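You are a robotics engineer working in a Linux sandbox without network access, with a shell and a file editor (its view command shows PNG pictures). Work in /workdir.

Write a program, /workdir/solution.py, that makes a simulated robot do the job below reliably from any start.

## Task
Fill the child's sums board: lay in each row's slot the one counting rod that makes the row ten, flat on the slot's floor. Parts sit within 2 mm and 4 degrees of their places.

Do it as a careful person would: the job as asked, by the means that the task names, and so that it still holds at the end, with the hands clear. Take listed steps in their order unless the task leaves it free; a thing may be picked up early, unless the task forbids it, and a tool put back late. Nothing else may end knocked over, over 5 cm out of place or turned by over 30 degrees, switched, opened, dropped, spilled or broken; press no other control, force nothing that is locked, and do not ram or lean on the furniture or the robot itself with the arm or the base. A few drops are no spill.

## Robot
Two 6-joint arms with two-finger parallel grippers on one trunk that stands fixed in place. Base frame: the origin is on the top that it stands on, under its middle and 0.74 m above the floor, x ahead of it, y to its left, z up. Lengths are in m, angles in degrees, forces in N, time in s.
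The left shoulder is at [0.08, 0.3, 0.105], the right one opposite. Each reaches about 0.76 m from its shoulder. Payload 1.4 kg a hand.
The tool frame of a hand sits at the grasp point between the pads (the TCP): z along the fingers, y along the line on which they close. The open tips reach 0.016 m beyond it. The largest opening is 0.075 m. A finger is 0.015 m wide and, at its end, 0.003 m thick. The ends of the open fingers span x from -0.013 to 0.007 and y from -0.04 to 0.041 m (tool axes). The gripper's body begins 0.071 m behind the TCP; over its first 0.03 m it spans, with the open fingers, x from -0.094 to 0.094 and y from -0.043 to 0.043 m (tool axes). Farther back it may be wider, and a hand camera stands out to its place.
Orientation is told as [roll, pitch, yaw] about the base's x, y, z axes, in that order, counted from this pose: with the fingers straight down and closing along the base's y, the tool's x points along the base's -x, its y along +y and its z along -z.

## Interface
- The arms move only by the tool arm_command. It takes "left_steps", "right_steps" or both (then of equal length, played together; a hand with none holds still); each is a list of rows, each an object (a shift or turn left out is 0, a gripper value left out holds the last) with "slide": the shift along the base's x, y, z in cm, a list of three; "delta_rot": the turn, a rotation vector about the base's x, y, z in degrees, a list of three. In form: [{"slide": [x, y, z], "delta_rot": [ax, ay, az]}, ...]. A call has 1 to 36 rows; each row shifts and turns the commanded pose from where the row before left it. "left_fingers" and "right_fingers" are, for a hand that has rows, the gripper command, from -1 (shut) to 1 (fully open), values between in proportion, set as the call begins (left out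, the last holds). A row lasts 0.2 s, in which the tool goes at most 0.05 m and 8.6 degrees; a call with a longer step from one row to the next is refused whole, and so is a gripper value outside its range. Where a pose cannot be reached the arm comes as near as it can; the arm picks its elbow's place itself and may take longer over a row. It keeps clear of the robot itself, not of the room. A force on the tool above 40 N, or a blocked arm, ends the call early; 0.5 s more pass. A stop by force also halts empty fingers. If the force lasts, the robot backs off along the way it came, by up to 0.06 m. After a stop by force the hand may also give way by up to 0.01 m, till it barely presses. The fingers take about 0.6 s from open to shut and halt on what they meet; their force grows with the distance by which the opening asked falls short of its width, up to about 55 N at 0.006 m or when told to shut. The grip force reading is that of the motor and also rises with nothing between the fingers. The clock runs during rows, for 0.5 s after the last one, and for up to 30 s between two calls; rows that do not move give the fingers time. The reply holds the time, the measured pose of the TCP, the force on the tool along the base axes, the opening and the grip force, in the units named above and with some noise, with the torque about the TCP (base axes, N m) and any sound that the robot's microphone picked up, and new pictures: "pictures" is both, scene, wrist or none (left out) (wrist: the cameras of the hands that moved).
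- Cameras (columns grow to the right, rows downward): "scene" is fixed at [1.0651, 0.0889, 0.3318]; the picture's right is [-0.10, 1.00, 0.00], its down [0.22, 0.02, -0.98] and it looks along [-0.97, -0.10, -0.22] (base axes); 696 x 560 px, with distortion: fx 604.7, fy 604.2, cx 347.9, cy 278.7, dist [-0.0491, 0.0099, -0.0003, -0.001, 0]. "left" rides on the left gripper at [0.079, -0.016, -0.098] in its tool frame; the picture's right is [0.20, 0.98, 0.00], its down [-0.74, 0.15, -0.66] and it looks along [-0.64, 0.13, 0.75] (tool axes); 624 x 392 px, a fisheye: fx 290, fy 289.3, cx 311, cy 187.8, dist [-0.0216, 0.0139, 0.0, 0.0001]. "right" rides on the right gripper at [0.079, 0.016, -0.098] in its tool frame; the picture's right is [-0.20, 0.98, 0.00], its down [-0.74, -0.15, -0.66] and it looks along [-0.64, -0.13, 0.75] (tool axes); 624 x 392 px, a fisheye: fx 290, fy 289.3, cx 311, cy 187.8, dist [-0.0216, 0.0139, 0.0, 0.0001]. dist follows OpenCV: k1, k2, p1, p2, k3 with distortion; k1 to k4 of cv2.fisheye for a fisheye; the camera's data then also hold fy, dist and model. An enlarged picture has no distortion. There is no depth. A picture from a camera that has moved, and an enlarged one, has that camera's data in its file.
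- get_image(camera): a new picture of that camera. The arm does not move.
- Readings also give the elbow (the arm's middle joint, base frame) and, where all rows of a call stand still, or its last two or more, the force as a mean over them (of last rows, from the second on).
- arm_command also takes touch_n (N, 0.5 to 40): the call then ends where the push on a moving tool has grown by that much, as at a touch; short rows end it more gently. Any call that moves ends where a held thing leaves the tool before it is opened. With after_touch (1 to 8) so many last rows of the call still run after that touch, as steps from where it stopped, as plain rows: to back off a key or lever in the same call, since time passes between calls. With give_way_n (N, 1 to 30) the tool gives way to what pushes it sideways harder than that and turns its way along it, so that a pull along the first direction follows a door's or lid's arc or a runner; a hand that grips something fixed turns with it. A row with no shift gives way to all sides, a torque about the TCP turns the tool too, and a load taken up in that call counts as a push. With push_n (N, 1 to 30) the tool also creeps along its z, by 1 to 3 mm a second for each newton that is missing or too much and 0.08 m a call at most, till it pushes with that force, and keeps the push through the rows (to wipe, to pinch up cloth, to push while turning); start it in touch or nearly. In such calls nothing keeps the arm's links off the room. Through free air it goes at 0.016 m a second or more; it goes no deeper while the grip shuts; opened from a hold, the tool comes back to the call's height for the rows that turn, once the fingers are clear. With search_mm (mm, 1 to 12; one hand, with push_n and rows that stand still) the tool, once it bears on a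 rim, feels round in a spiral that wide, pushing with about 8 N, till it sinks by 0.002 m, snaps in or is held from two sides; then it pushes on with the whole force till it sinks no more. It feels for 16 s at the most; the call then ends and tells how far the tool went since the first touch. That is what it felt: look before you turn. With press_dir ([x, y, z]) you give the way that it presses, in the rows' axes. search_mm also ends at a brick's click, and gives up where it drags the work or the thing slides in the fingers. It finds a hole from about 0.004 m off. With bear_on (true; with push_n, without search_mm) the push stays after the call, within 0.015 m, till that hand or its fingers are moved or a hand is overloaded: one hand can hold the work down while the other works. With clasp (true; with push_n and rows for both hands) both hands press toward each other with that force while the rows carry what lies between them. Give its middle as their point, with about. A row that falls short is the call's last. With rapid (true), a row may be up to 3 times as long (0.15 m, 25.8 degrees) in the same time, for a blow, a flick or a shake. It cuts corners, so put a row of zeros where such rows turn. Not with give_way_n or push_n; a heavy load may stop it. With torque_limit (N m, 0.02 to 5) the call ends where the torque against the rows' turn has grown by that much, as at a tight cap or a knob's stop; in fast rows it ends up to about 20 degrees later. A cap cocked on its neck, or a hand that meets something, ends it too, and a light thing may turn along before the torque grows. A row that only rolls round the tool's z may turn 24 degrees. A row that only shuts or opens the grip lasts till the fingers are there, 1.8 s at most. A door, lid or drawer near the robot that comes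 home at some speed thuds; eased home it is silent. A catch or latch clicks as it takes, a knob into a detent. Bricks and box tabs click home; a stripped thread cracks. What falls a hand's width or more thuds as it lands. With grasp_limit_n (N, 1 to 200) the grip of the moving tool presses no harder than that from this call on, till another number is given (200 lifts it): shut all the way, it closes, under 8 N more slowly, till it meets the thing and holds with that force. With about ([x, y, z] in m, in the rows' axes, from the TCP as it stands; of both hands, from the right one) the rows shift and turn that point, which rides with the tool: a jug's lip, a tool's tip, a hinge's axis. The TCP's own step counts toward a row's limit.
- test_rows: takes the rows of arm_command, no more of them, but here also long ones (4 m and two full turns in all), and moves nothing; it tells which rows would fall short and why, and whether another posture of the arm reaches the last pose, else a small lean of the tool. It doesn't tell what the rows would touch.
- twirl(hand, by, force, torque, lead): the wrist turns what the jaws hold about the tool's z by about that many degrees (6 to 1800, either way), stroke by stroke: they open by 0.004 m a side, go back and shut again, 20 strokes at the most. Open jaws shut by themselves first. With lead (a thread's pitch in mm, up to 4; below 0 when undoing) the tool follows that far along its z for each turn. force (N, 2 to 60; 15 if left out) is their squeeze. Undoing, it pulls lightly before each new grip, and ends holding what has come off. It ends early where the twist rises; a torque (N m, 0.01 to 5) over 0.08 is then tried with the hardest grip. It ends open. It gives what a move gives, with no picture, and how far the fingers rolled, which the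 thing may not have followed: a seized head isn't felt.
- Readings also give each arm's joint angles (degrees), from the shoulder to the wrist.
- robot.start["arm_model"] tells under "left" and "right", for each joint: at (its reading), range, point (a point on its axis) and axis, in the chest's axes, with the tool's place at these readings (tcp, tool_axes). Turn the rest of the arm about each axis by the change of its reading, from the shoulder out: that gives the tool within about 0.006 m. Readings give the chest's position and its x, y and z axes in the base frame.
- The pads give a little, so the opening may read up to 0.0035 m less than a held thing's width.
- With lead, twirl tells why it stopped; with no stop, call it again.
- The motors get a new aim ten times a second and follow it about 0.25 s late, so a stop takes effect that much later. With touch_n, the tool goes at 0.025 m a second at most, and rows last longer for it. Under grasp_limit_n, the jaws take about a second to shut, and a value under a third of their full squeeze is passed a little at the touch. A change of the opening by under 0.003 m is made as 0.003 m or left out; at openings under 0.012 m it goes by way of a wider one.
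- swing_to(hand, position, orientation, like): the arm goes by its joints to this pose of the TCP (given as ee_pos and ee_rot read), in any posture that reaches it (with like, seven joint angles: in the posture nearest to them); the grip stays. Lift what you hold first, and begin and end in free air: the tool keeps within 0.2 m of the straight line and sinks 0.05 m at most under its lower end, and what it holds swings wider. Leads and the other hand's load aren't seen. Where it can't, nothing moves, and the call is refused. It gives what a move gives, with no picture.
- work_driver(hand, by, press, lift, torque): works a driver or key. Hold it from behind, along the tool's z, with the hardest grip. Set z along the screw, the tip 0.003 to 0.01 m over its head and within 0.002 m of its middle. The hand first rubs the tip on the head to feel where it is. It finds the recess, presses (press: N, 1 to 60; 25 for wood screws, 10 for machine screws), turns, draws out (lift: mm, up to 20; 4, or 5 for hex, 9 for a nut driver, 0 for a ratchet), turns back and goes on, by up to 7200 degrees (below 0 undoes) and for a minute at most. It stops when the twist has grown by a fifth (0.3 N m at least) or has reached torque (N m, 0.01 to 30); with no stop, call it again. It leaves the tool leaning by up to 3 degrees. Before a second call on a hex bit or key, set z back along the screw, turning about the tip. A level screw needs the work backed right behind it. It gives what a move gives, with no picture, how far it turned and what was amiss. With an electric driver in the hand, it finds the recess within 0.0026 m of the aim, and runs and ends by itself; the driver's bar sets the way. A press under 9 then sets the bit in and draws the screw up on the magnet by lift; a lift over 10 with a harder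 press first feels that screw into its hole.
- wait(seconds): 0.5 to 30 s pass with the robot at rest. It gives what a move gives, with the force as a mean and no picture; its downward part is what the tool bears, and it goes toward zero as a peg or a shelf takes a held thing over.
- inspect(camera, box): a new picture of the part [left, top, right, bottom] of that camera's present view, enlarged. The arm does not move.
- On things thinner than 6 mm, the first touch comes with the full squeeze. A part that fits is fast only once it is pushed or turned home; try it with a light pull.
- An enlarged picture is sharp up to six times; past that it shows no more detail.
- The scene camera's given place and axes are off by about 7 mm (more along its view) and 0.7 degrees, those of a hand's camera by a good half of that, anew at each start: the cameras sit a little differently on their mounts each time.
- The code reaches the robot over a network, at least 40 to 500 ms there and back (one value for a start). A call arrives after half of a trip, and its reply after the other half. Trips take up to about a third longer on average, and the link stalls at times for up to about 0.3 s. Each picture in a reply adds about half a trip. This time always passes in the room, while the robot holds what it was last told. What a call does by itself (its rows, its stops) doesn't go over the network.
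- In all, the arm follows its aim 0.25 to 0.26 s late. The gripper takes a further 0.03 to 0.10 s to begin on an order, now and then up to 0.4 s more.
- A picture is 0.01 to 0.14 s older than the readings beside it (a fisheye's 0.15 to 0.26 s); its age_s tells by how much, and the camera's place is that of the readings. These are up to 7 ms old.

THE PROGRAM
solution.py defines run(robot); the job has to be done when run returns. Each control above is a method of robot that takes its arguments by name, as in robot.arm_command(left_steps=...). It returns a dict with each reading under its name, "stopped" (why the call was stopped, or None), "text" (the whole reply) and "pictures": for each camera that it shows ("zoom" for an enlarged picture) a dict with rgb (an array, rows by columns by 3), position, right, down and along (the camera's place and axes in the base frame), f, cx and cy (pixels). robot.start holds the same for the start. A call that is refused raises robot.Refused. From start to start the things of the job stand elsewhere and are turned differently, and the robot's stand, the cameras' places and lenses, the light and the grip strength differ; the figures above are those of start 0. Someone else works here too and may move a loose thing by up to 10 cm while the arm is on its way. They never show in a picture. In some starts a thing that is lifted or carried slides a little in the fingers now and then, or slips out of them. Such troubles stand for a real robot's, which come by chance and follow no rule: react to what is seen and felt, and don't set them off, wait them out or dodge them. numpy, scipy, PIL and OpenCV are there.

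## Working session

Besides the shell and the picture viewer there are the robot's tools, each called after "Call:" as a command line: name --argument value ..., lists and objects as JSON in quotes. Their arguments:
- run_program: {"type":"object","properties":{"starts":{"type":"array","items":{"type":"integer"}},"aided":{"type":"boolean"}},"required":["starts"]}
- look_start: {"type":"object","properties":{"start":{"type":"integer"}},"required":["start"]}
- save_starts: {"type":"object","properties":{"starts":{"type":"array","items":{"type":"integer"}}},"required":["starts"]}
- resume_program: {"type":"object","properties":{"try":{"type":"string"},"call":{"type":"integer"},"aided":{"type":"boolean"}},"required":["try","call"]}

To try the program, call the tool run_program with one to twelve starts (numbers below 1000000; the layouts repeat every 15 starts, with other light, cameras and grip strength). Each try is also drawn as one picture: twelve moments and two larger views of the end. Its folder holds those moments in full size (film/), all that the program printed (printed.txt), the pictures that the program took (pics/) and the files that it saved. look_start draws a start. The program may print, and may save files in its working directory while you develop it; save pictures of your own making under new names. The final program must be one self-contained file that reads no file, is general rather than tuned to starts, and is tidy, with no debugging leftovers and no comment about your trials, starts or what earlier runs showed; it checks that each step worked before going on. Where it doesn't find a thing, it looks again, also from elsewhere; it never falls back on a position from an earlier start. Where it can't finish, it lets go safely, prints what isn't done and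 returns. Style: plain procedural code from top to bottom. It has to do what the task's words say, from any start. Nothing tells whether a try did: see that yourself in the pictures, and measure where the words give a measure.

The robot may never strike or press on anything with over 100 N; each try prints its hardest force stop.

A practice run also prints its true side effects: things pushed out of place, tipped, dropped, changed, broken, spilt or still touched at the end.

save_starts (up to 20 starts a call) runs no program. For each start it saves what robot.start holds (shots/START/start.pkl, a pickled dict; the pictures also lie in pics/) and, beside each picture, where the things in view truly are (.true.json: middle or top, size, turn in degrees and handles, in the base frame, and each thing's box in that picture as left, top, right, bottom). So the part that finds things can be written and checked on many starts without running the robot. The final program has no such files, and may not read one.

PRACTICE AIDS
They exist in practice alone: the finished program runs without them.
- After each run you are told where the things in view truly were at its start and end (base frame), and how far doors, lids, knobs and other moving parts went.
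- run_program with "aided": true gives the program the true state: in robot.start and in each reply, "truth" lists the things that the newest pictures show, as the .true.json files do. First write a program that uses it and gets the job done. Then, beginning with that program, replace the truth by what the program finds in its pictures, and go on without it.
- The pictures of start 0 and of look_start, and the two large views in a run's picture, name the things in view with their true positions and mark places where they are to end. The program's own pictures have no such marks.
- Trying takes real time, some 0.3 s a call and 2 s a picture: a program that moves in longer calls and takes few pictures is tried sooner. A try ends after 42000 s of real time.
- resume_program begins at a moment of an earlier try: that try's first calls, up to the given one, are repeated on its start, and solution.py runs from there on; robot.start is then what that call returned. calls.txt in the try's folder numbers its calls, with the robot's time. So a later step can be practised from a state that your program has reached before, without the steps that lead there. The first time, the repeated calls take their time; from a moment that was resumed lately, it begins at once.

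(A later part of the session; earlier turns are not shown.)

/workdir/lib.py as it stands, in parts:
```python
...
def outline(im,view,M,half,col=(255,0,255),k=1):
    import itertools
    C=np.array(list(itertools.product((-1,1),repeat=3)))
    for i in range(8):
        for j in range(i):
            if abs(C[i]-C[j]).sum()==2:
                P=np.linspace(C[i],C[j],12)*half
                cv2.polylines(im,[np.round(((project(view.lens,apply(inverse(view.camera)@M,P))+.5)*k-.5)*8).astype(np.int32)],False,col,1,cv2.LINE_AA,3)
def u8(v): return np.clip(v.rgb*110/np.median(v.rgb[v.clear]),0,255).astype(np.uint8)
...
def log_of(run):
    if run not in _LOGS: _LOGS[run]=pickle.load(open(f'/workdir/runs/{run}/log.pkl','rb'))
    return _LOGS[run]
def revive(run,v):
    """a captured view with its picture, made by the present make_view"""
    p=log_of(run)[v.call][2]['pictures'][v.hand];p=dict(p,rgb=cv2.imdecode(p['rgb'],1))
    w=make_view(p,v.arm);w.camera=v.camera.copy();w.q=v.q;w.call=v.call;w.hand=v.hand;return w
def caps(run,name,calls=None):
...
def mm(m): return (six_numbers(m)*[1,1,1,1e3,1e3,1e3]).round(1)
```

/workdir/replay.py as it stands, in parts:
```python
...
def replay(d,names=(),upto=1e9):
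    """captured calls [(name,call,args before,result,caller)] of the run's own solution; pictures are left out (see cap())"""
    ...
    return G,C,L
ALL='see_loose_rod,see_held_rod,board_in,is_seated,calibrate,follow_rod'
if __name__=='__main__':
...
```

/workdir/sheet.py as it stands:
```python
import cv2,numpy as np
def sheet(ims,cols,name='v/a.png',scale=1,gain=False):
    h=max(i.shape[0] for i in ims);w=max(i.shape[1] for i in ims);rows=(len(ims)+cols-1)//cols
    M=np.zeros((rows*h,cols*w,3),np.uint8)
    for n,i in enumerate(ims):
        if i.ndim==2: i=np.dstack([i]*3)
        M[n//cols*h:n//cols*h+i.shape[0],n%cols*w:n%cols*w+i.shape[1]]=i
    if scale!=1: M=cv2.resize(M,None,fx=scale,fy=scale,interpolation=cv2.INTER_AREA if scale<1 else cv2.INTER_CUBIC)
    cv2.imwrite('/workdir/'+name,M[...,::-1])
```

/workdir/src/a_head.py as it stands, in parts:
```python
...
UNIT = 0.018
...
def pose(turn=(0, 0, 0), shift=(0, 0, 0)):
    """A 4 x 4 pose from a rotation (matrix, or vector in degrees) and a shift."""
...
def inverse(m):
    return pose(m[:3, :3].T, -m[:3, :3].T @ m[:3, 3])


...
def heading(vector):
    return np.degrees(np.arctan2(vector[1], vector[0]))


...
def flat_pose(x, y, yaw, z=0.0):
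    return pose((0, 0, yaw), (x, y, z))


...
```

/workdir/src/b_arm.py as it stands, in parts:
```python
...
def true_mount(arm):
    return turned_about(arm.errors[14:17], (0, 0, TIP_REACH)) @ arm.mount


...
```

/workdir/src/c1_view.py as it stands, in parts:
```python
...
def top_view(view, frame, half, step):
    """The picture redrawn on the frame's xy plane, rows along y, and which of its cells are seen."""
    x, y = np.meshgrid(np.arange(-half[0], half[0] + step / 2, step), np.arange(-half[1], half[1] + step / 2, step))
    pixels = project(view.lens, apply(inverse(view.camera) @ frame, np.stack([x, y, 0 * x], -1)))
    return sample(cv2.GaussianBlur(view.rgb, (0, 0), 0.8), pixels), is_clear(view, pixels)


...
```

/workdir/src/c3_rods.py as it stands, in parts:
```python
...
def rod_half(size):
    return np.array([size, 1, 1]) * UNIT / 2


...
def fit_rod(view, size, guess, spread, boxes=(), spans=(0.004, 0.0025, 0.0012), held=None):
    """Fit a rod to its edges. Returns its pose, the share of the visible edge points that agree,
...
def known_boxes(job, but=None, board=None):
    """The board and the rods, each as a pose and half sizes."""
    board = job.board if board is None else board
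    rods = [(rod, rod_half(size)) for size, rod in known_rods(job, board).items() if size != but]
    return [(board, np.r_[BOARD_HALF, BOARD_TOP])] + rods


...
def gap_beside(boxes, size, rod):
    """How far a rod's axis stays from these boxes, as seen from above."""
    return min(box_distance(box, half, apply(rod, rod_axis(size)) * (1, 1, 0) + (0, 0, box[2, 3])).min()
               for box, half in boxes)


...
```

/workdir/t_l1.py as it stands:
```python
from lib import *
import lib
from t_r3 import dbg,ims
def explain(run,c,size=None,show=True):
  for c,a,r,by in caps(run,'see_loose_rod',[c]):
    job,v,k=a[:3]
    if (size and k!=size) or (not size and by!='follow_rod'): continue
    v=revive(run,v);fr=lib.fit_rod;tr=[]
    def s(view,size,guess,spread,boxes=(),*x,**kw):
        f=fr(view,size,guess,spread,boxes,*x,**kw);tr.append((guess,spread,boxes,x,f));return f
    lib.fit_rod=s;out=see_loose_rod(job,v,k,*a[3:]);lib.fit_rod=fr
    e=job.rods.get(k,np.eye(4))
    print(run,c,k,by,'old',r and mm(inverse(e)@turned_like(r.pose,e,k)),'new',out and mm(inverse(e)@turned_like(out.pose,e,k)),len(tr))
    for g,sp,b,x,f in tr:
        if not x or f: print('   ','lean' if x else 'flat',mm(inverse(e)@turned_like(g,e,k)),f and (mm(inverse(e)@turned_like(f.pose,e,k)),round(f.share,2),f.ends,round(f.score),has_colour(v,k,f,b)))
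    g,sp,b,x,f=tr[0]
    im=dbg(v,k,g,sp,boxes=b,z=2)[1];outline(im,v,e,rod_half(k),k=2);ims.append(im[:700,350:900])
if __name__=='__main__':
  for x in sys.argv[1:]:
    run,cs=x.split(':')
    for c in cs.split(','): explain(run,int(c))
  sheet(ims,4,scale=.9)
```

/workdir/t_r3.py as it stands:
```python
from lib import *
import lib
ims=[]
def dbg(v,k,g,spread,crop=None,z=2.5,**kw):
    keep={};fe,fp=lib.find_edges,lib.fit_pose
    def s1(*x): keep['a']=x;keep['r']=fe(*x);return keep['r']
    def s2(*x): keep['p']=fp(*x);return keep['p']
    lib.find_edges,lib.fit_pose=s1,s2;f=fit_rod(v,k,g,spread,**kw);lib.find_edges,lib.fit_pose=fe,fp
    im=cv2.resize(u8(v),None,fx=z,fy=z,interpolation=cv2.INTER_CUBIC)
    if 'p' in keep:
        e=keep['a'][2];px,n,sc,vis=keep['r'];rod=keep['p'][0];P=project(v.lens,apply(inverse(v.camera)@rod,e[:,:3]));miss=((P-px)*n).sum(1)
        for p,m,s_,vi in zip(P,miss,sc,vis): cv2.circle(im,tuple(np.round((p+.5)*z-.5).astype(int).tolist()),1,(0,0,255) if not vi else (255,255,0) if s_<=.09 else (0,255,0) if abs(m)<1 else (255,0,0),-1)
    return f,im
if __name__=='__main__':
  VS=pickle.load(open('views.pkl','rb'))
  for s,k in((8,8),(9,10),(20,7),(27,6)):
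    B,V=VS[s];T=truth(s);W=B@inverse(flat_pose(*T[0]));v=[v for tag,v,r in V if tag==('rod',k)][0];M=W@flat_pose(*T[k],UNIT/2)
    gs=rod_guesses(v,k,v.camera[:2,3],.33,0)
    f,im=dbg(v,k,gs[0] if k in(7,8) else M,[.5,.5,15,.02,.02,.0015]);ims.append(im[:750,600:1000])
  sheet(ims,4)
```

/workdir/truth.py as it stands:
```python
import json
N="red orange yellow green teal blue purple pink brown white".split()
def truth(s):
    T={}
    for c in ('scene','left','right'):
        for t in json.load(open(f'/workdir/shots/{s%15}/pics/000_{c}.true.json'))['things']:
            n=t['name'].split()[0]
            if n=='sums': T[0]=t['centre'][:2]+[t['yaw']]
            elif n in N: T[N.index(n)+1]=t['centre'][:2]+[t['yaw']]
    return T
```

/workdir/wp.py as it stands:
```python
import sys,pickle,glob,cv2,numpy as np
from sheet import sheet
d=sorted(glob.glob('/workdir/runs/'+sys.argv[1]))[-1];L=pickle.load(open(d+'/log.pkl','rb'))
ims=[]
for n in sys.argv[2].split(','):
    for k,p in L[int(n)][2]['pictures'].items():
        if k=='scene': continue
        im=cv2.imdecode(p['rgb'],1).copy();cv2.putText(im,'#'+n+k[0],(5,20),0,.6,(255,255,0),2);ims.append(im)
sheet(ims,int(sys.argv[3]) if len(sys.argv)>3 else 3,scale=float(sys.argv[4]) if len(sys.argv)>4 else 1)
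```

View /workdir/v/a.png

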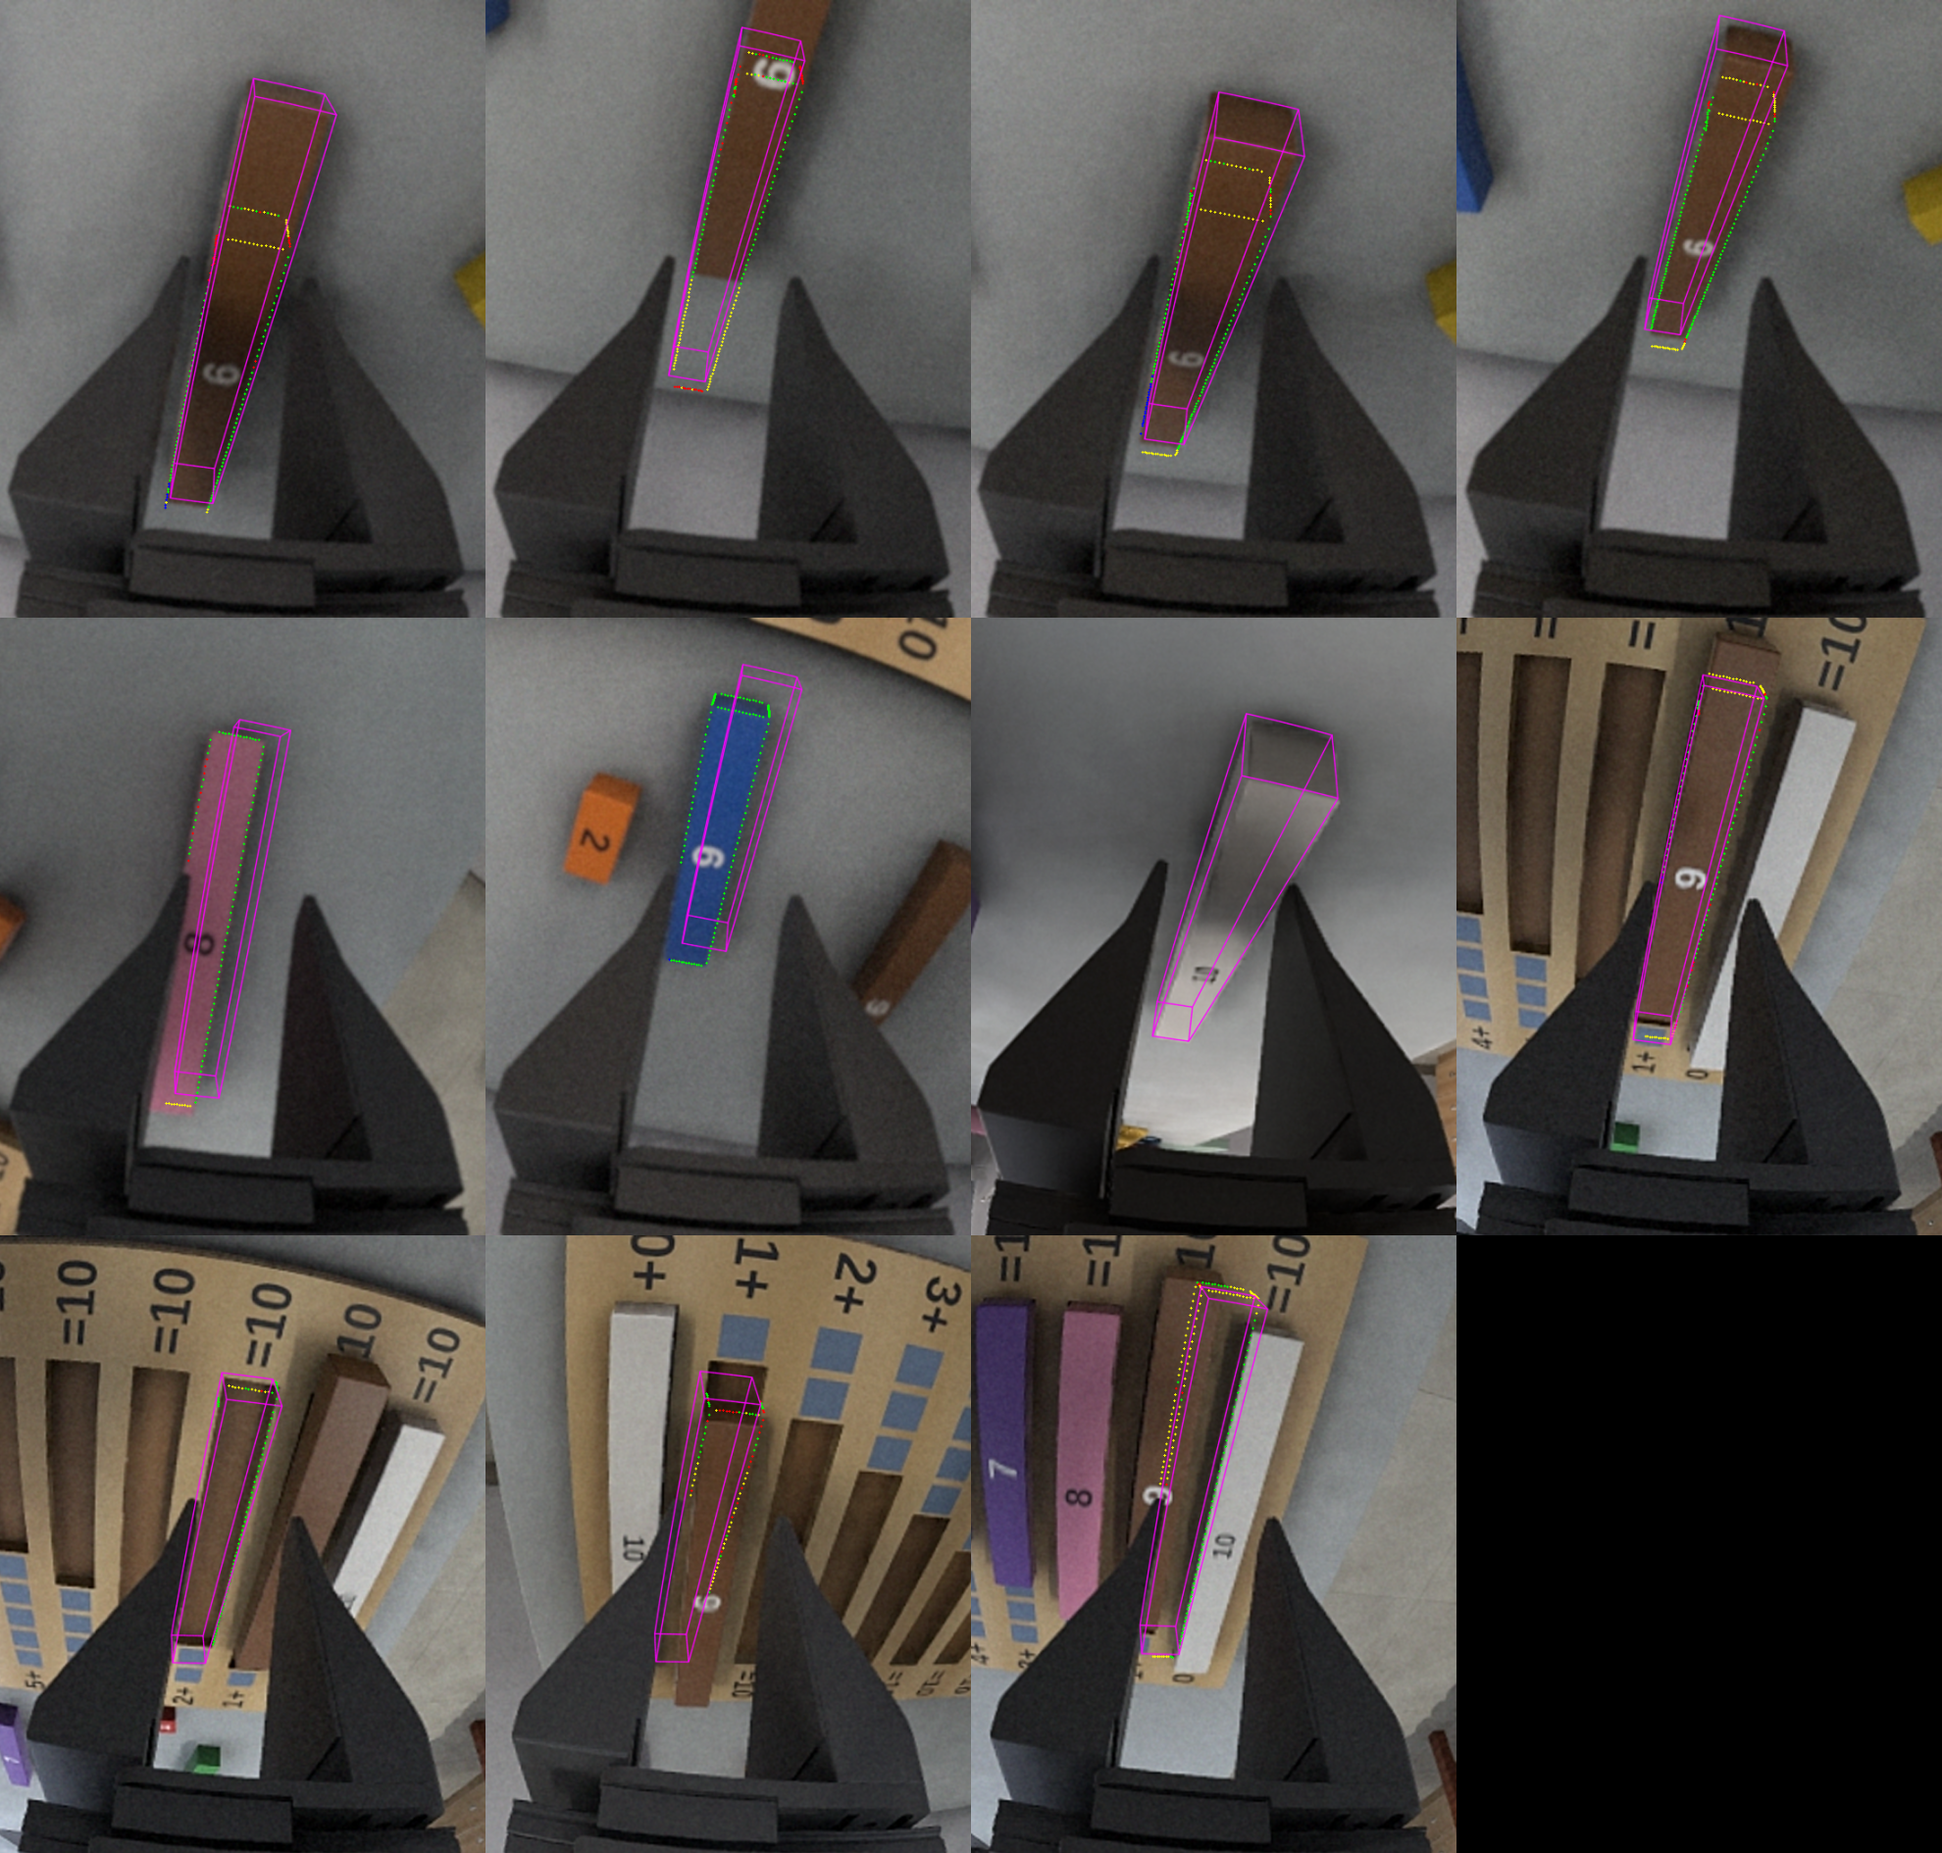

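```bash
cd /workdir && cat /tmp/r1.txt; grep -h '^find' runs/013_start*/notes.txt | head -20 | cut -c1-100; cat > t_l2.py <<'E'
from lib import *
for run in ('013_start4','013_start5','013_start6','013_start7','013_start8','012_start2'):
  out={}
  for c,a,r,by in caps(run,'follow_rod'):
    job,v,k=a
    if by!='reach_down' and by!='take_rod': continue
    if gap_beside(known_boxes(job)[:1],k,job.rods[k])<0: continue
    v=revive(run,v);e=job.rods[k];g=flat_pose(*e[:2,3],heading(e[:3,0]),UNIT/2)
    f=fit_rod(v,k,g,[1,2,15,.02,.02,.006],known_boxes(job,k),(.006,.004,.0025,.0012))
    out.setdefault(k,[]).append('  --  ' if f is None else '(%.1f %.1f %.2f)'%(f.pose[2,3]*1e3-9,mm(inverse(g)@f.pose)[1],f.share))
  print(run)
  for k,l in out.items(): print('  ',k,' '.join(l))
E
python t_l2.py
```

```text
Not done: the purple rod in row 3, the pink rod in row 2, the brown rod in row 1, the white rod in row 0.
013_start3 1129
All ten rods were seen lying in their slots.
013_start4 455
All ten rods were seen lying in their slots.
012_start2 366
All ten rods were seen lying in their slots.
012_start14 517
find #11 [1, 2, 3, 4, 5, 6, 7, 8, 9, 10] missing [] fingers [0, 2]
find #43 [9] missing [] fingers [0, 2]
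find #95 [7] missing [] fingers [0, 2]
find #228 [9] missing [] fingers [5, 2]
find #250 [9] missing [] fingers [5, 2]
find #271 [9] missing [] fingers [5, 2]
find #282 [9] missing [] fingers [5, 2]
find #369 [8] missing [] fingers [5, 5]
find #413 [10] missing [] fingers [5, 5]
find #419 [10] missing [] fingers [5, 5]
find #426 [10] missing [] fingers [5, 5]
find #433 [10] missing [] fingers [5, 5]
find #456 [8] missing [] fingers [5, 5]
find #496 [7] missing [] fingers [5, 5]
find #516 [7] missing [] fingers [5, 5]
find #537 [7] missing [] fingers [5, 5]
find #544 [10] missing [] fingers [5, 5]
find #550 [10] missing [] fingers [5, 5]
find #572 [7] missing [] fingers [5, 5]
find #593 [7] missing [] fingers [5, 5]
013_start4
   10 (2.0 0.0 0.96) (3.2 -0.4 0.96) (9.2 0.4 0.86)
   9 (-0.8 -1.0 0.97) (-1.1 -1.2 0.94) (-1.1 -1.0 0.92) (-1.3 1.5 0.96) (-0.9 1.4 0.97) (0.7 0.0 0.92) (0.1 0.2 0.88)
   8 (0.5 0.3 1.00) (1.3 -0.0 1.00) (2.3 0.6 0.92) (1.9 0.8 0.93) (1.9 0.7 0.94)
   7 (-0.3 -0.2 0.96) (-0.7 0.6 0.94) (-0.1 0.3 0.86)
   6 (0.3 0.3 1.00) (0.4 -0.2 0.99) (0.8 0.1 0.93)
   5 (0.1 -0.3 0.98) (-0.8 0.7 1.00) (0.4 0.1 0.97)
   4 (-0.9 -0.1 1.00) (-0.1 0.1 0.98) (-0.7 -0.6 0.93)
   3 (-0.1 -0.0 1.00) (0.5 -0.3 1.00) (-0.1 -0.7 0.95)
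   2 (0.4 -0.2 1.00) (0.6 -0.2 1.00) (0.9 -0.5 0.94)
   1 (0.5 -0.4 1.00) (0.4 -0.6 1.00) (1.7 -0.5 1.00)
013_start5
   10 (2.3 -0.9 0.97) (3.1 -1.2 0.95) (6.2 -1.8 0.78) (-0.3 -1.5 0.95) (1.7 -1.7 0.93) (5.5 -1.3 0.74) (5.5 -1.0 0.73)
   9 (0.8 -0.7 1.00) (2.1 -1.1 0.99) (-3.8 -0.3 0.94) (-3.4 -0.2 0.89)
   8 (0.6 -0.6 0.99) (1.8 -1.2 1.00) (0.4 -0.2 0.88)
   7 (0.3 -0.1 0.99) (-0.6 0.7 0.91) (0.5 -0.1 0.74)
   6 (0.4 -0.9 0.98) (1.1 -1.2 0.95) (-1.9 0.9 0.99)
   5 (-2.1 0.8 0.97) (-2.0 0.8 0.95) (0.5 0.7 0.69)
   4 (-0.6 -0.1 1.00) (0.2 -0.1 0.93) (-0.4 -0.1 0.91)
   3 (-1.1 0.1 0.99) (-0.6 -0.0 1.00) (-0.7 0.3 1.00)
   2 (-1.4 -0.3 1.00) (-0.5 -0.5 0.99) (-2.1 0.2 0.90)
   1 (-1.6 -0.4 1.00) (-3.0 -0.0 0.94) (-2.5 0.6 0.98)
013_start6
   10 (1.2 0.5 1.00) (2.2 1.0 0.98) (4.2 -0.1 0.89) (3.9 0.0 0.81)
   9 (1.4 -0.7 1.00) (2.5 -0.9 0.91) (2.3 -0.9 0.84)
   8 (-0.1 -0.0 0.99) (1.9 -0.9 1.00) (0.3 0.1 0.92)
   7 (0.1 0.5 0.97) (0.7 0.4 0.97) (1.0 0.7 0.86)
   6 (0.4 -0.7 0.99) (-0.2 -0.5 0.84) (-0.1 -0.3 0.74)
   5 (-0.5 -0.0 0.98) (-0.1 -0.1 0.96) (0.2 0.1 0.89)
   4 (-0.6 -0.5 1.00) (-1.7 -0.6 1.00) (-1.6 -0.7 0.97)
   3 (-0.8 -0.2 0.97) (-1.1 0.5 1.00) (-1.5 1.0 0.98)
   2 (-0.9 -0.3 1.00) (-2.1 -0.0 0.95) (-2.5 0.8 0.98)
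   1 (-0.4 -0.6 1.00) (-1.1 -0.7 1.00) (1.2 -0.8 1.00)
013_start7
   10 (1.7 -0.5 0.91) (2.2 -0.7 0.90) (1.0 -0.8 0.94)
   9 (2.1 -0.4 0.98) (3.0 -0.9 0.94) (0.9 -1.7 0.85)
   8 (-0.9 0.4 0.99) (1.9 -0.8 0.99) (2.4 -0.9 0.96)
   7 (-0.4 0.5 0.97) (-0.2 0.1 0.97) (-0.0 0.4 0.95)
   6 (0.9 -0.9 0.99) (0.6 -0.6 0.91) (-1.2 0.9 0.93)
   5 (-0.2 -0.2 0.99) (-1.5 0.6 0.98) (0.0 0.2 0.73)
   4 (-0.8 -0.6 0.99) (-1.2 -0.6 1.00) (-1.4 -0.5 1.00)
   3 (-1.2 0.3 1.00) (-0.9 0.6 0.98) (-1.4 0.4 0.83)
   2 (-1.7 -0.1 1.00) (-1.6 -0.2 1.00) (-2.0 0.1 0.95)
   1 (-2.2 -0.0 1.00) (-2.1 -0.3 1.00) (-1.1 -0.4 0.94)
013_start8
   10 (0.6 -0.0 0.97) (0.6 -0.1 0.90) (3.9 0.3 0.80) (4.5 0.2 0.83)
   9 (0.2 -0.7 0.96) (-0.9 -0.7 0.95) (3.1 0.3 0.91) (1.7 -0.3 0.55) (-0.2 -1.0 0.96) (-1.1 -1.3 1.00) (0.2 -1.0 0.98) (-0.7 -1.2 0.99) (-0.1 -0.4 0.97) (-0.3 -0.1 0.92) (-4.0 0.5 0.95) (-2.8 0.3 0.90)
   8 (5.6 0.2 1.00) (5.4 2.0 0.90) (4.3 -0.5 1.00) (4.2 1.7 0.91) (4.5 1.6 0.86)
   7 (-0.2 0.5 0.99) (0.4 0.4 0.97) (-1.5 1.4 0.87) (-0.8 0.1 0.86)
   6   --   (1.9 -0.2 0.99) (2.1 0.0 0.97) (0.5 -1.0 0.91)
   5 (-1.1 0.3 0.92) (-1.7 0.9 1.00) (-1.7 1.2 0.97)
   4 (-0.1 -0.2 1.00) (0.4 0.2 0.99) (0.2 0.3 1.00)
   3 (0.7 -0.3 0.99) (1.0 -0.5 1.00) (-0.0 -0.9 0.92)
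   2 (2.7 -0.6 1.00) (1.7 -0.8 1.00) (1.6 -0.5 0.96)
   1 (0.2 0.2 1.00) (-0.6 0.1 0.98) (0.8 0.2 0.97)
012_start2
   10 (2.4 -0.9 0.97) (2.6 -0.8 0.98) (6.6 0.1 0.90) (5.0 -0.1 0.90)
   9 (-2.7 -0.9 0.99) (-2.5 -0.7 0.96) (-0.3 0.4 0.92)
   8 (0.7 -0.9 0.97) (1.5 -1.3 0.99) (4.0 -0.2 1.00)
   7 (0.1 0.1 1.00) (0.7 0.6 0.96) (0.9 0.7 1.00)
   6 (-1.1 0.3 0.96) (0.3 0.2 0.97) (0.3 0.2 0.97) (-1.6 -0.7 0.91)
   5 (-0.2 -0.1 1.00) (-0.7 -0.5 1.00) (-0.7 -0.5 0.98)
   4 (0.9 -0.1 1.00) (1.0 -0.3 1.00) (1.2 -0.3 0.94)
   3 (-1.2 -0.4 1.00) (-1.0 -0.2 0.99) (-1.3 -0.5 1.00)
   2 (0.0 -0.5 1.00) (0.3 -0.5 1.00) (0.4 -0.6 0.99)
   1 (-0.2 -0.5 1.00) (-2.4 -0.6 1.00) (-0.6 -0.8 0.82) (-1.9 -0.9 0.98)
```

```bash
cd /workdir && sed -n 8,24p runs/013_start4/notes.txt | cut -c1-170; sed -n 83,100p runs/013_start4/notes.txt | cut -c1-170; cat > t_h3.py <<'E'
from lib import *
ims=[]
for x in sys.argv[1:]:
  run,cs=x.split(':');cs=[int(c) for c in cs.split(',')]
  for c,a,r,by in caps(run,'see_held_rod',range(cs[0],cs[-1]+1)):
    v,k,held=a;v=revive(run,v);tool=v.camera@inverse(true_mount(v.arm))
    im=cv2.resize(u8(v),None,fx=1.5,fy=1.5,interpolation=cv2.INTER_CUBIC);outline(im,v,tool@r,rod_half(k),k=1.5);im=im[:520,330:630].copy();cv2.putText(im,'#%d'%c,(5,20),0,.6,(255,255,0),2);ims.append(im)
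sheet(ims,6)
E
python t_h3.py 013_start4:36,44 013_start4:178,190 013_start5:55,70
```

```text
  glide #23 near [-6.9, -5.8, 4.0] far [-4.7, 14.1] rp [14.6, 3.2] TRUE [-5, -2, 20] 5 21 15
  bear #25 near [-0.7, -0.3, -7.2] far [-0.4, -8.7] rp [-0.0, -0.5]
  seated 10 #28 lay_rod (0.85, np.int64(1), [-14.7, 3.2, 0.2, -6.3, -4.7, 18.5])
ROD 9 #29 t 0 ('left', 0.0, 'turn', 180, 'pitch', 0, 'roll', 0, 'reach', 55, 'open', 32, (180, -1))
 took 9 #35 (17.2, [0.0, -0.2, 0.0, -1.6, -0.0, -0.1])
  glide #37 near [-7.4, -4.1, 2.8] far [-3.0, 11.7] rp [14.3, 3.2] TRUE [-6, 1, 17] 3 16 15
  held #37 [-0.0, 0.1, 0.0, 9.3, 0.0, -0.1]
  glide #38 near [-7.2, -6.5, 3.4] far [-5.1, 12.7] rp [15.1, 3.3] TRUE [-15, -3, 21] 7 20 16
  held #38 [0.0, 0.0, -0.0, 8.5, -0.0, 0.1]
  glide #39 near [-6.0, -4.0, 4.9] far [-2.7, 13.7] rp [14.8, 3.2] TRUE [-21, 1, 20] 7 20 15
  held #39 [-0.0, 0.1, 0.1, 4.2, 0.0, -0.1]
  glide #40 near [-6.0, -4.1, 3.5] far [-3.0, 13.1] rp [14.6, 3.4] TRUE [-25, 0, 20] 7 19 15
  held #40 [0.0, -0.0, 0.0, 5.3, 0.0, 0.1]
  glide #41 near [-5.4, -4.4, 3.2] far [-2.8, 12.2] rp [14.5, 3.2] TRUE [-30, 0, 20] 7 19 15
  held #41 UNSEEN
  bear #43 near [7.4, 0.4, -4.7] far [0.7, -7.4] rp [-0.2, -1.0]
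  !! NOT SEATED 9 #46 lay_rod None
  !! follow #173 9 moved take_rod
 !! NOT TAKEN 9 #173 None
ROD 9 #174 t 0 ('left', 9.3, 'turn', 0, 'pitch', -8, 'roll', 0, 'reach', 25, 'open', 26, (0, 1))
 took 9 #179 (16.9, [-0.0, 0.2, 0.0, 0.1, 0.0, -0.5])
  glide #181 near [-7.8, -5.6, 3.0] far [-3.7, 12.6] rp [14.7, 3.5] TRUE [-8, -1, 15] 0 16 16
  !! NO BOARD #181 line_up
  !! line_up failed #181
  glide #184 near [-5.0, -5.1, 5.6] far [-4.4, 14.6] rp [14.9, 3.2] TRUE [-4, -1, 18] 4 18 16
  !! NO BOARD #184 line_up
  !! line_up failed #184
  glide #187 near [-7.2, -6.2, 4.3] far [-5.3, 14.0] rp [14.8, 3.4] TRUE [-7, -3, 17] 2 17 16
  !! NO BOARD #187 line_up
  !! line_up failed #187
  glide #190 near [-6.1, -5.3, 4.8] far [-4.4, 14.1] rp [15.0, 3.3] TRUE [-6, -2, 17] 3 18 16
  !! NO BOARD #190 line_up
  !! line_up failed #190
  !! set_down 9 #197 True
board #204 6 [316.7, 302.3, 76.4]
```

View /workdir/v/a.png

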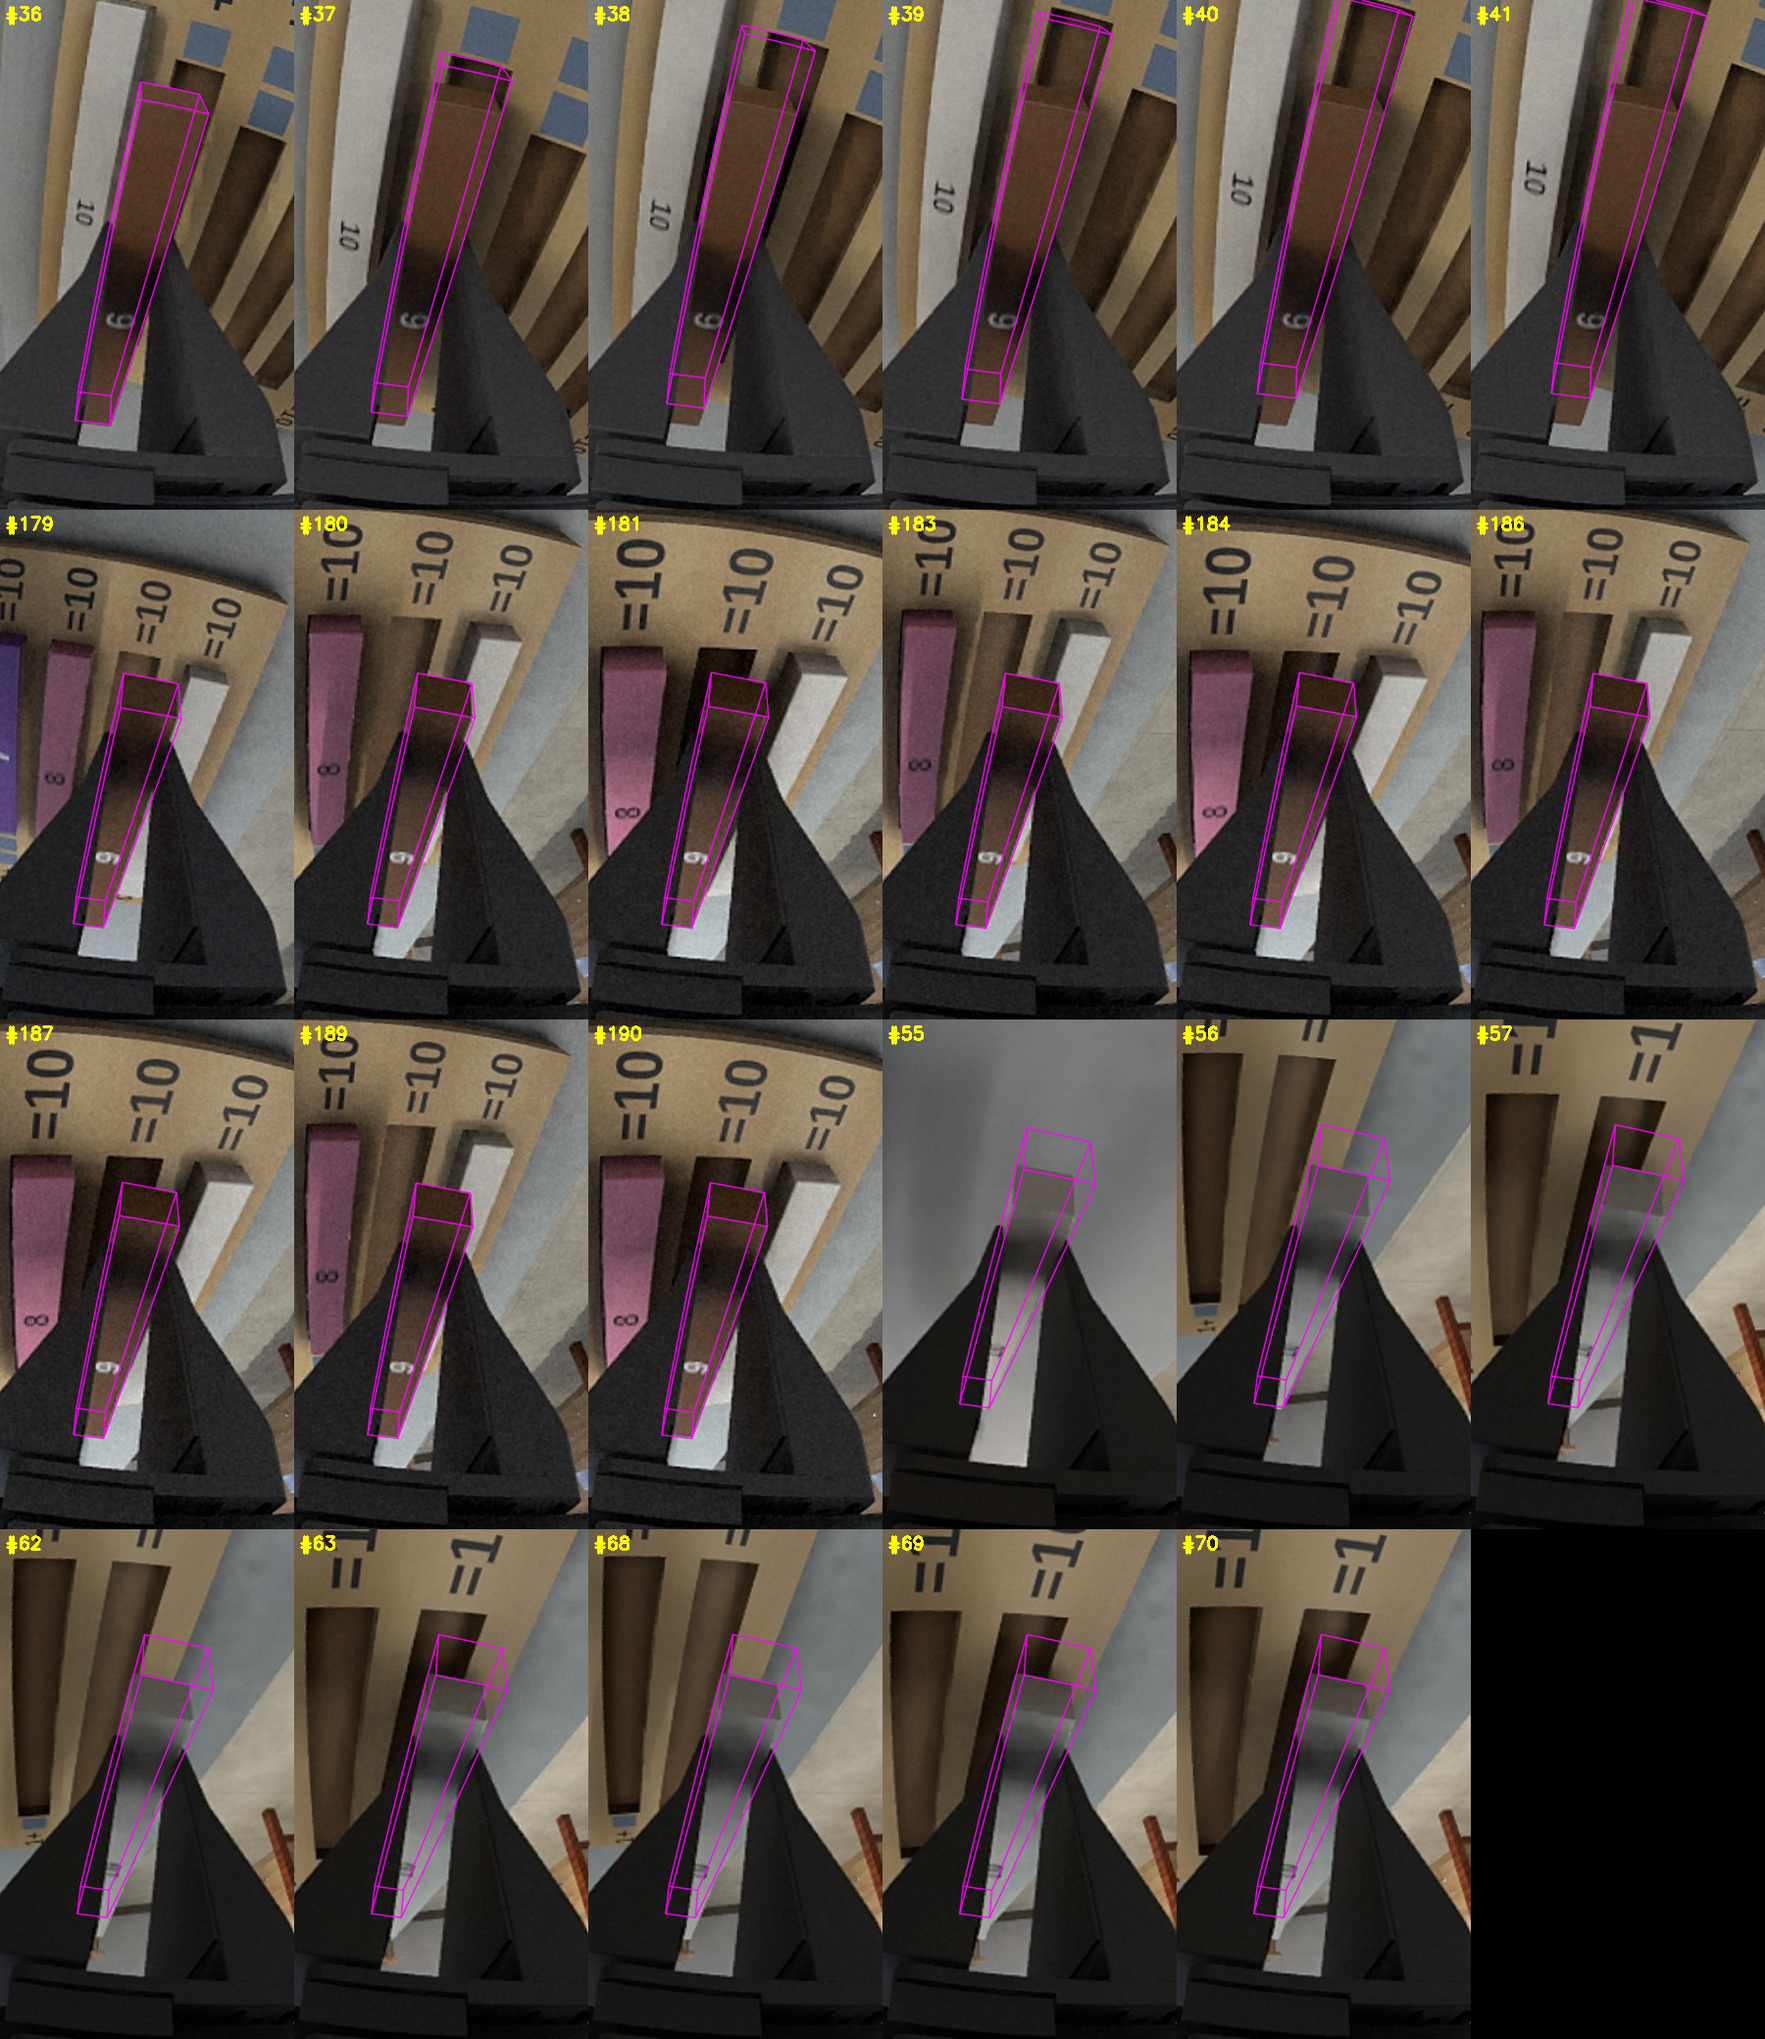

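```bash
cd /workdir && sed -n 1,30p runs/013_start5/notes.txt | cut -c1-170; python - <<'E'
from lib import *
L=log_of('013_start5');ims=[]
for i in range(48,57):
    n,k,r=L[i];T=[t for t in r.get('truth',[]) if t['name'].startswith('white')]
    print(i,n,r.get('left_opening'),r.get('right_opening'),r.get('right_grasp_force'),r.get('left_grasp_force'),[(t['centre'],t['yaw'],t['tilt'],t['foot_top_z']) for t in T] if r['pictures'] else '',[l for l in r['text'].split('\n') if 'ound' in l or 'sli' in l])
for c,a,r,by in caps('013_start5','see_loose_rod',range(49,55)):
    if by=='follow_rod':
        v=revive('013_start5',a[1]);im=cv2.resize(u8(v),None,fx=2,fy=2,interpolation=cv2.INTER_CUBIC);outline(im,v,r.pose,rod_half(10),k=2);ims.append(im[:700,400:850]);print(c,mm(r.pose),r.share)
for c,a,r,by in caps('013_start5','see_held_rod',[55]):
    v,k,held=a;v=revive('013_start5',v);tool=v.camera@inverse(true_mount(v.arm));print(mm(held),mm(r))
    im=cv2.resize(u8(v),None,fx=2,fy=2,interpolation=cv2.INTER_CUBIC);ims.append(im[:700,400:850])
sheet(ims,5)
E
```

```text
board #8 6 [260.7, 80.4, 90.0]
find #16 [1, 2, 3, 4, 5, 6, 7, 8, 9, 10] missing [] fingers [5, 5]
ROD 10 #18 t 0 ('left', 2.9, 'turn', 0, 'pitch', -24, 'roll', 0, 'reach', 55, 'open', 32, (0, -1))
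  !! follow #22 10 UNSEEN reach_down
  !! reach_down failed #22
 !! NOT TAKEN 10 #24 None
find #45 [10] missing [] fingers [5, 5]
ROD 10 #48 t 0 ('left', 6.1, 'turn', 0, 'pitch', -16, 'roll', 0, 'reach', 40, 'open', 32, (0, 1))
  held #55 UNSEEN
 took 10 #55 (16.6, [0.0, 0.3, 0.0, 1.1, 0.0, 1.8])
  glide #57 near [-5.8, -4.9, 5.0] far [-4.0, 13.8] rp [14.7, 2.8] TRUE [-22, -3, 16] 3 14 15
  held #57 UNSEEN
  bear #59 near [8.1, 0.5, -3.8] far [0.7, -8.7] rp [0.1, -1.6]
  !! NOT SEATED 10 #60 put_in None
  !! put_in failed #60
  held #62 UNSEEN
  glide #63 near [-5.0, -5.3, 3.6] far [-4.5, 12.1] rp [14.8, 2.7] TRUE [-21, -1, 19] 0 24 16
  held #63 UNSEEN
  bear #65 near [11.0, 0.7, -3.1] far [1.3, -10.6] rp [-0.0, -2.4]
  !! NOT SEATED 10 #66 put_in None
  !! put_in failed #66
  held #68 UNSEEN
  glide #69 near [-4.5, -6.1, 5.4] far [-5.7, 14.0] rp [14.6, 2.7] TRUE [-19, -3, 21] 1 27 15
  held #69 UNSEEN
  glide #70 near [-5.0, -5.3, 3.4] far [-4.6, 13.6] rp [14.7, 3.3] TRUE [-21, 0, 22] 0 29 16
  held #70 UNSEEN
  bear #72 near [14.3, -0.2, -2.4] far [0.2, -11.3] rp [0.1, -2.9]
  seated 10 #73 put_in None
  seated 10 #76 lay_rod None
ROD 9 #77 t 0 ('left', 1.0, 'turn', 0, 'pitch', 8, 'roll', 0, 'reach', 55, 'open', 32, (0, 1))
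48 test_rows None None None None  []
49 arm_command 0.0322 0.0751 0.1 0.2  []
50 arm_command 0.0322 0.0751 0.1 0.1 [([0.293, -0.221, 0.009], 83.0, 0, [0.0, 0.018])] []
51 arm_command 0.0322 0.0751 0.1 0.1 [([0.293, -0.221, 0.009], 83.0, 0, [0.0, 0.018])] []
52 arm_command 0.0322 0.0751 0.1 0.0 [([0.293, -0.221, 0.009], 83.0, 0, [0.0, 0.018])] []
53 arm_command 0.0322 0.0751 0.1 0.0 [([0.293, -0.221, 0.009], 83.0, 0, [0.0, 0.018])] []
54 arm_command 0.0166 0.0751 0.1 57.8  []
55 arm_command 0.0166 0.0751 0.1 58.0 [([0.295, -0.217, 0.052], 85.0, 1, [0.042, 0.062])] []
56 arm_command 0.0166 0.0751 0.2 58.1 [([0.405, 0.05, 0.062], 89.0, 15, [0.047, 0.078])] []
50 [   0.1   -0.1   84.4  293.1 -206.9    9.2] 0.8122392211404728
51 [  -0.     0.    84.3  291.6 -203.5   10.1] 0.7752043596730244
52 [  -0.1    0.    84.8  291.6 -201.5   10.7] 0.6482617586912065
53 [  -0.1    0.1   85.1  291.6 -201.    10.8] 0.600448933782267
[178.3   0.  -24.6 -49.3   0.   28.4] [178.3   0.  -24.6 -49.3   0.   28.4]
```

View /workdir/v/a.png

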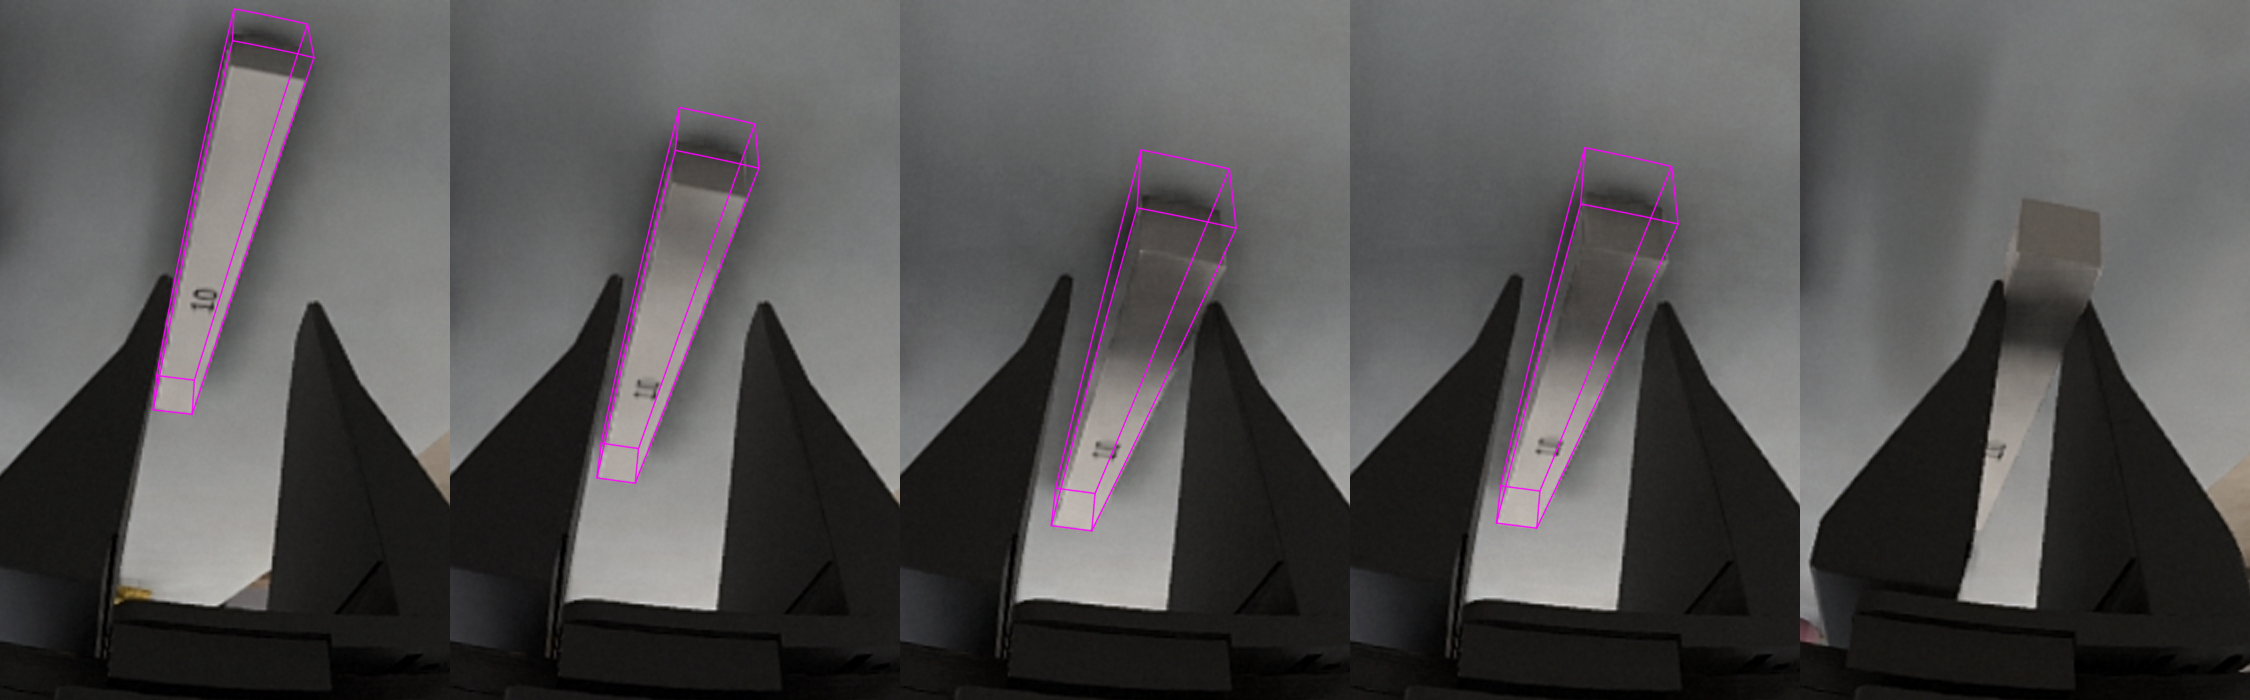

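```bash
cd /workdir
cat > t_n1.py <<'E'
from lib import *
DARK=(2,3,8,10)
rows=[]
for run in ('013_start3','013_start4','013_start5','013_start8'):
  seen={}
  for c,a,r,by in caps(run,'see_held_rod'):
    v,k,held=a
    if seen.setdefault(k,0)>=2 or c>240: continue
    seen[k]+=1
    v=revive(run,v);tool=v.camera@inverse(true_mount(v.arm))
    rgb,ok=top_view(v,tool@held@pose(shift=(0,0,UNIT/2)),(.025,.012),.00025)
    im=np.clip(rgb*110/np.median(v.rgb[v.clear]),0,255).astype(np.uint8)[::-1].copy();im[~ok[::-1]]//=2;im[~ok[::-1],2]+=60
    cv2.line(im,(100,0),(100,10),(255,255,0));cv2.line(im,(100,86),(100,96),(255,255,0));rows.append((run,k,seen[k],im))
ims=[im for k in range(1,11) for run,kk,n,im in rows if kk==k]
grid=[]
for k in range(1,11):
    l=[im for run,kk,n,im in rows if kk==k];grid+=l+[np.zeros_like(l[0])]*(8-len(l))
sheet(grid,8)
E
python t_n1.py
```

```text
(no output)
```

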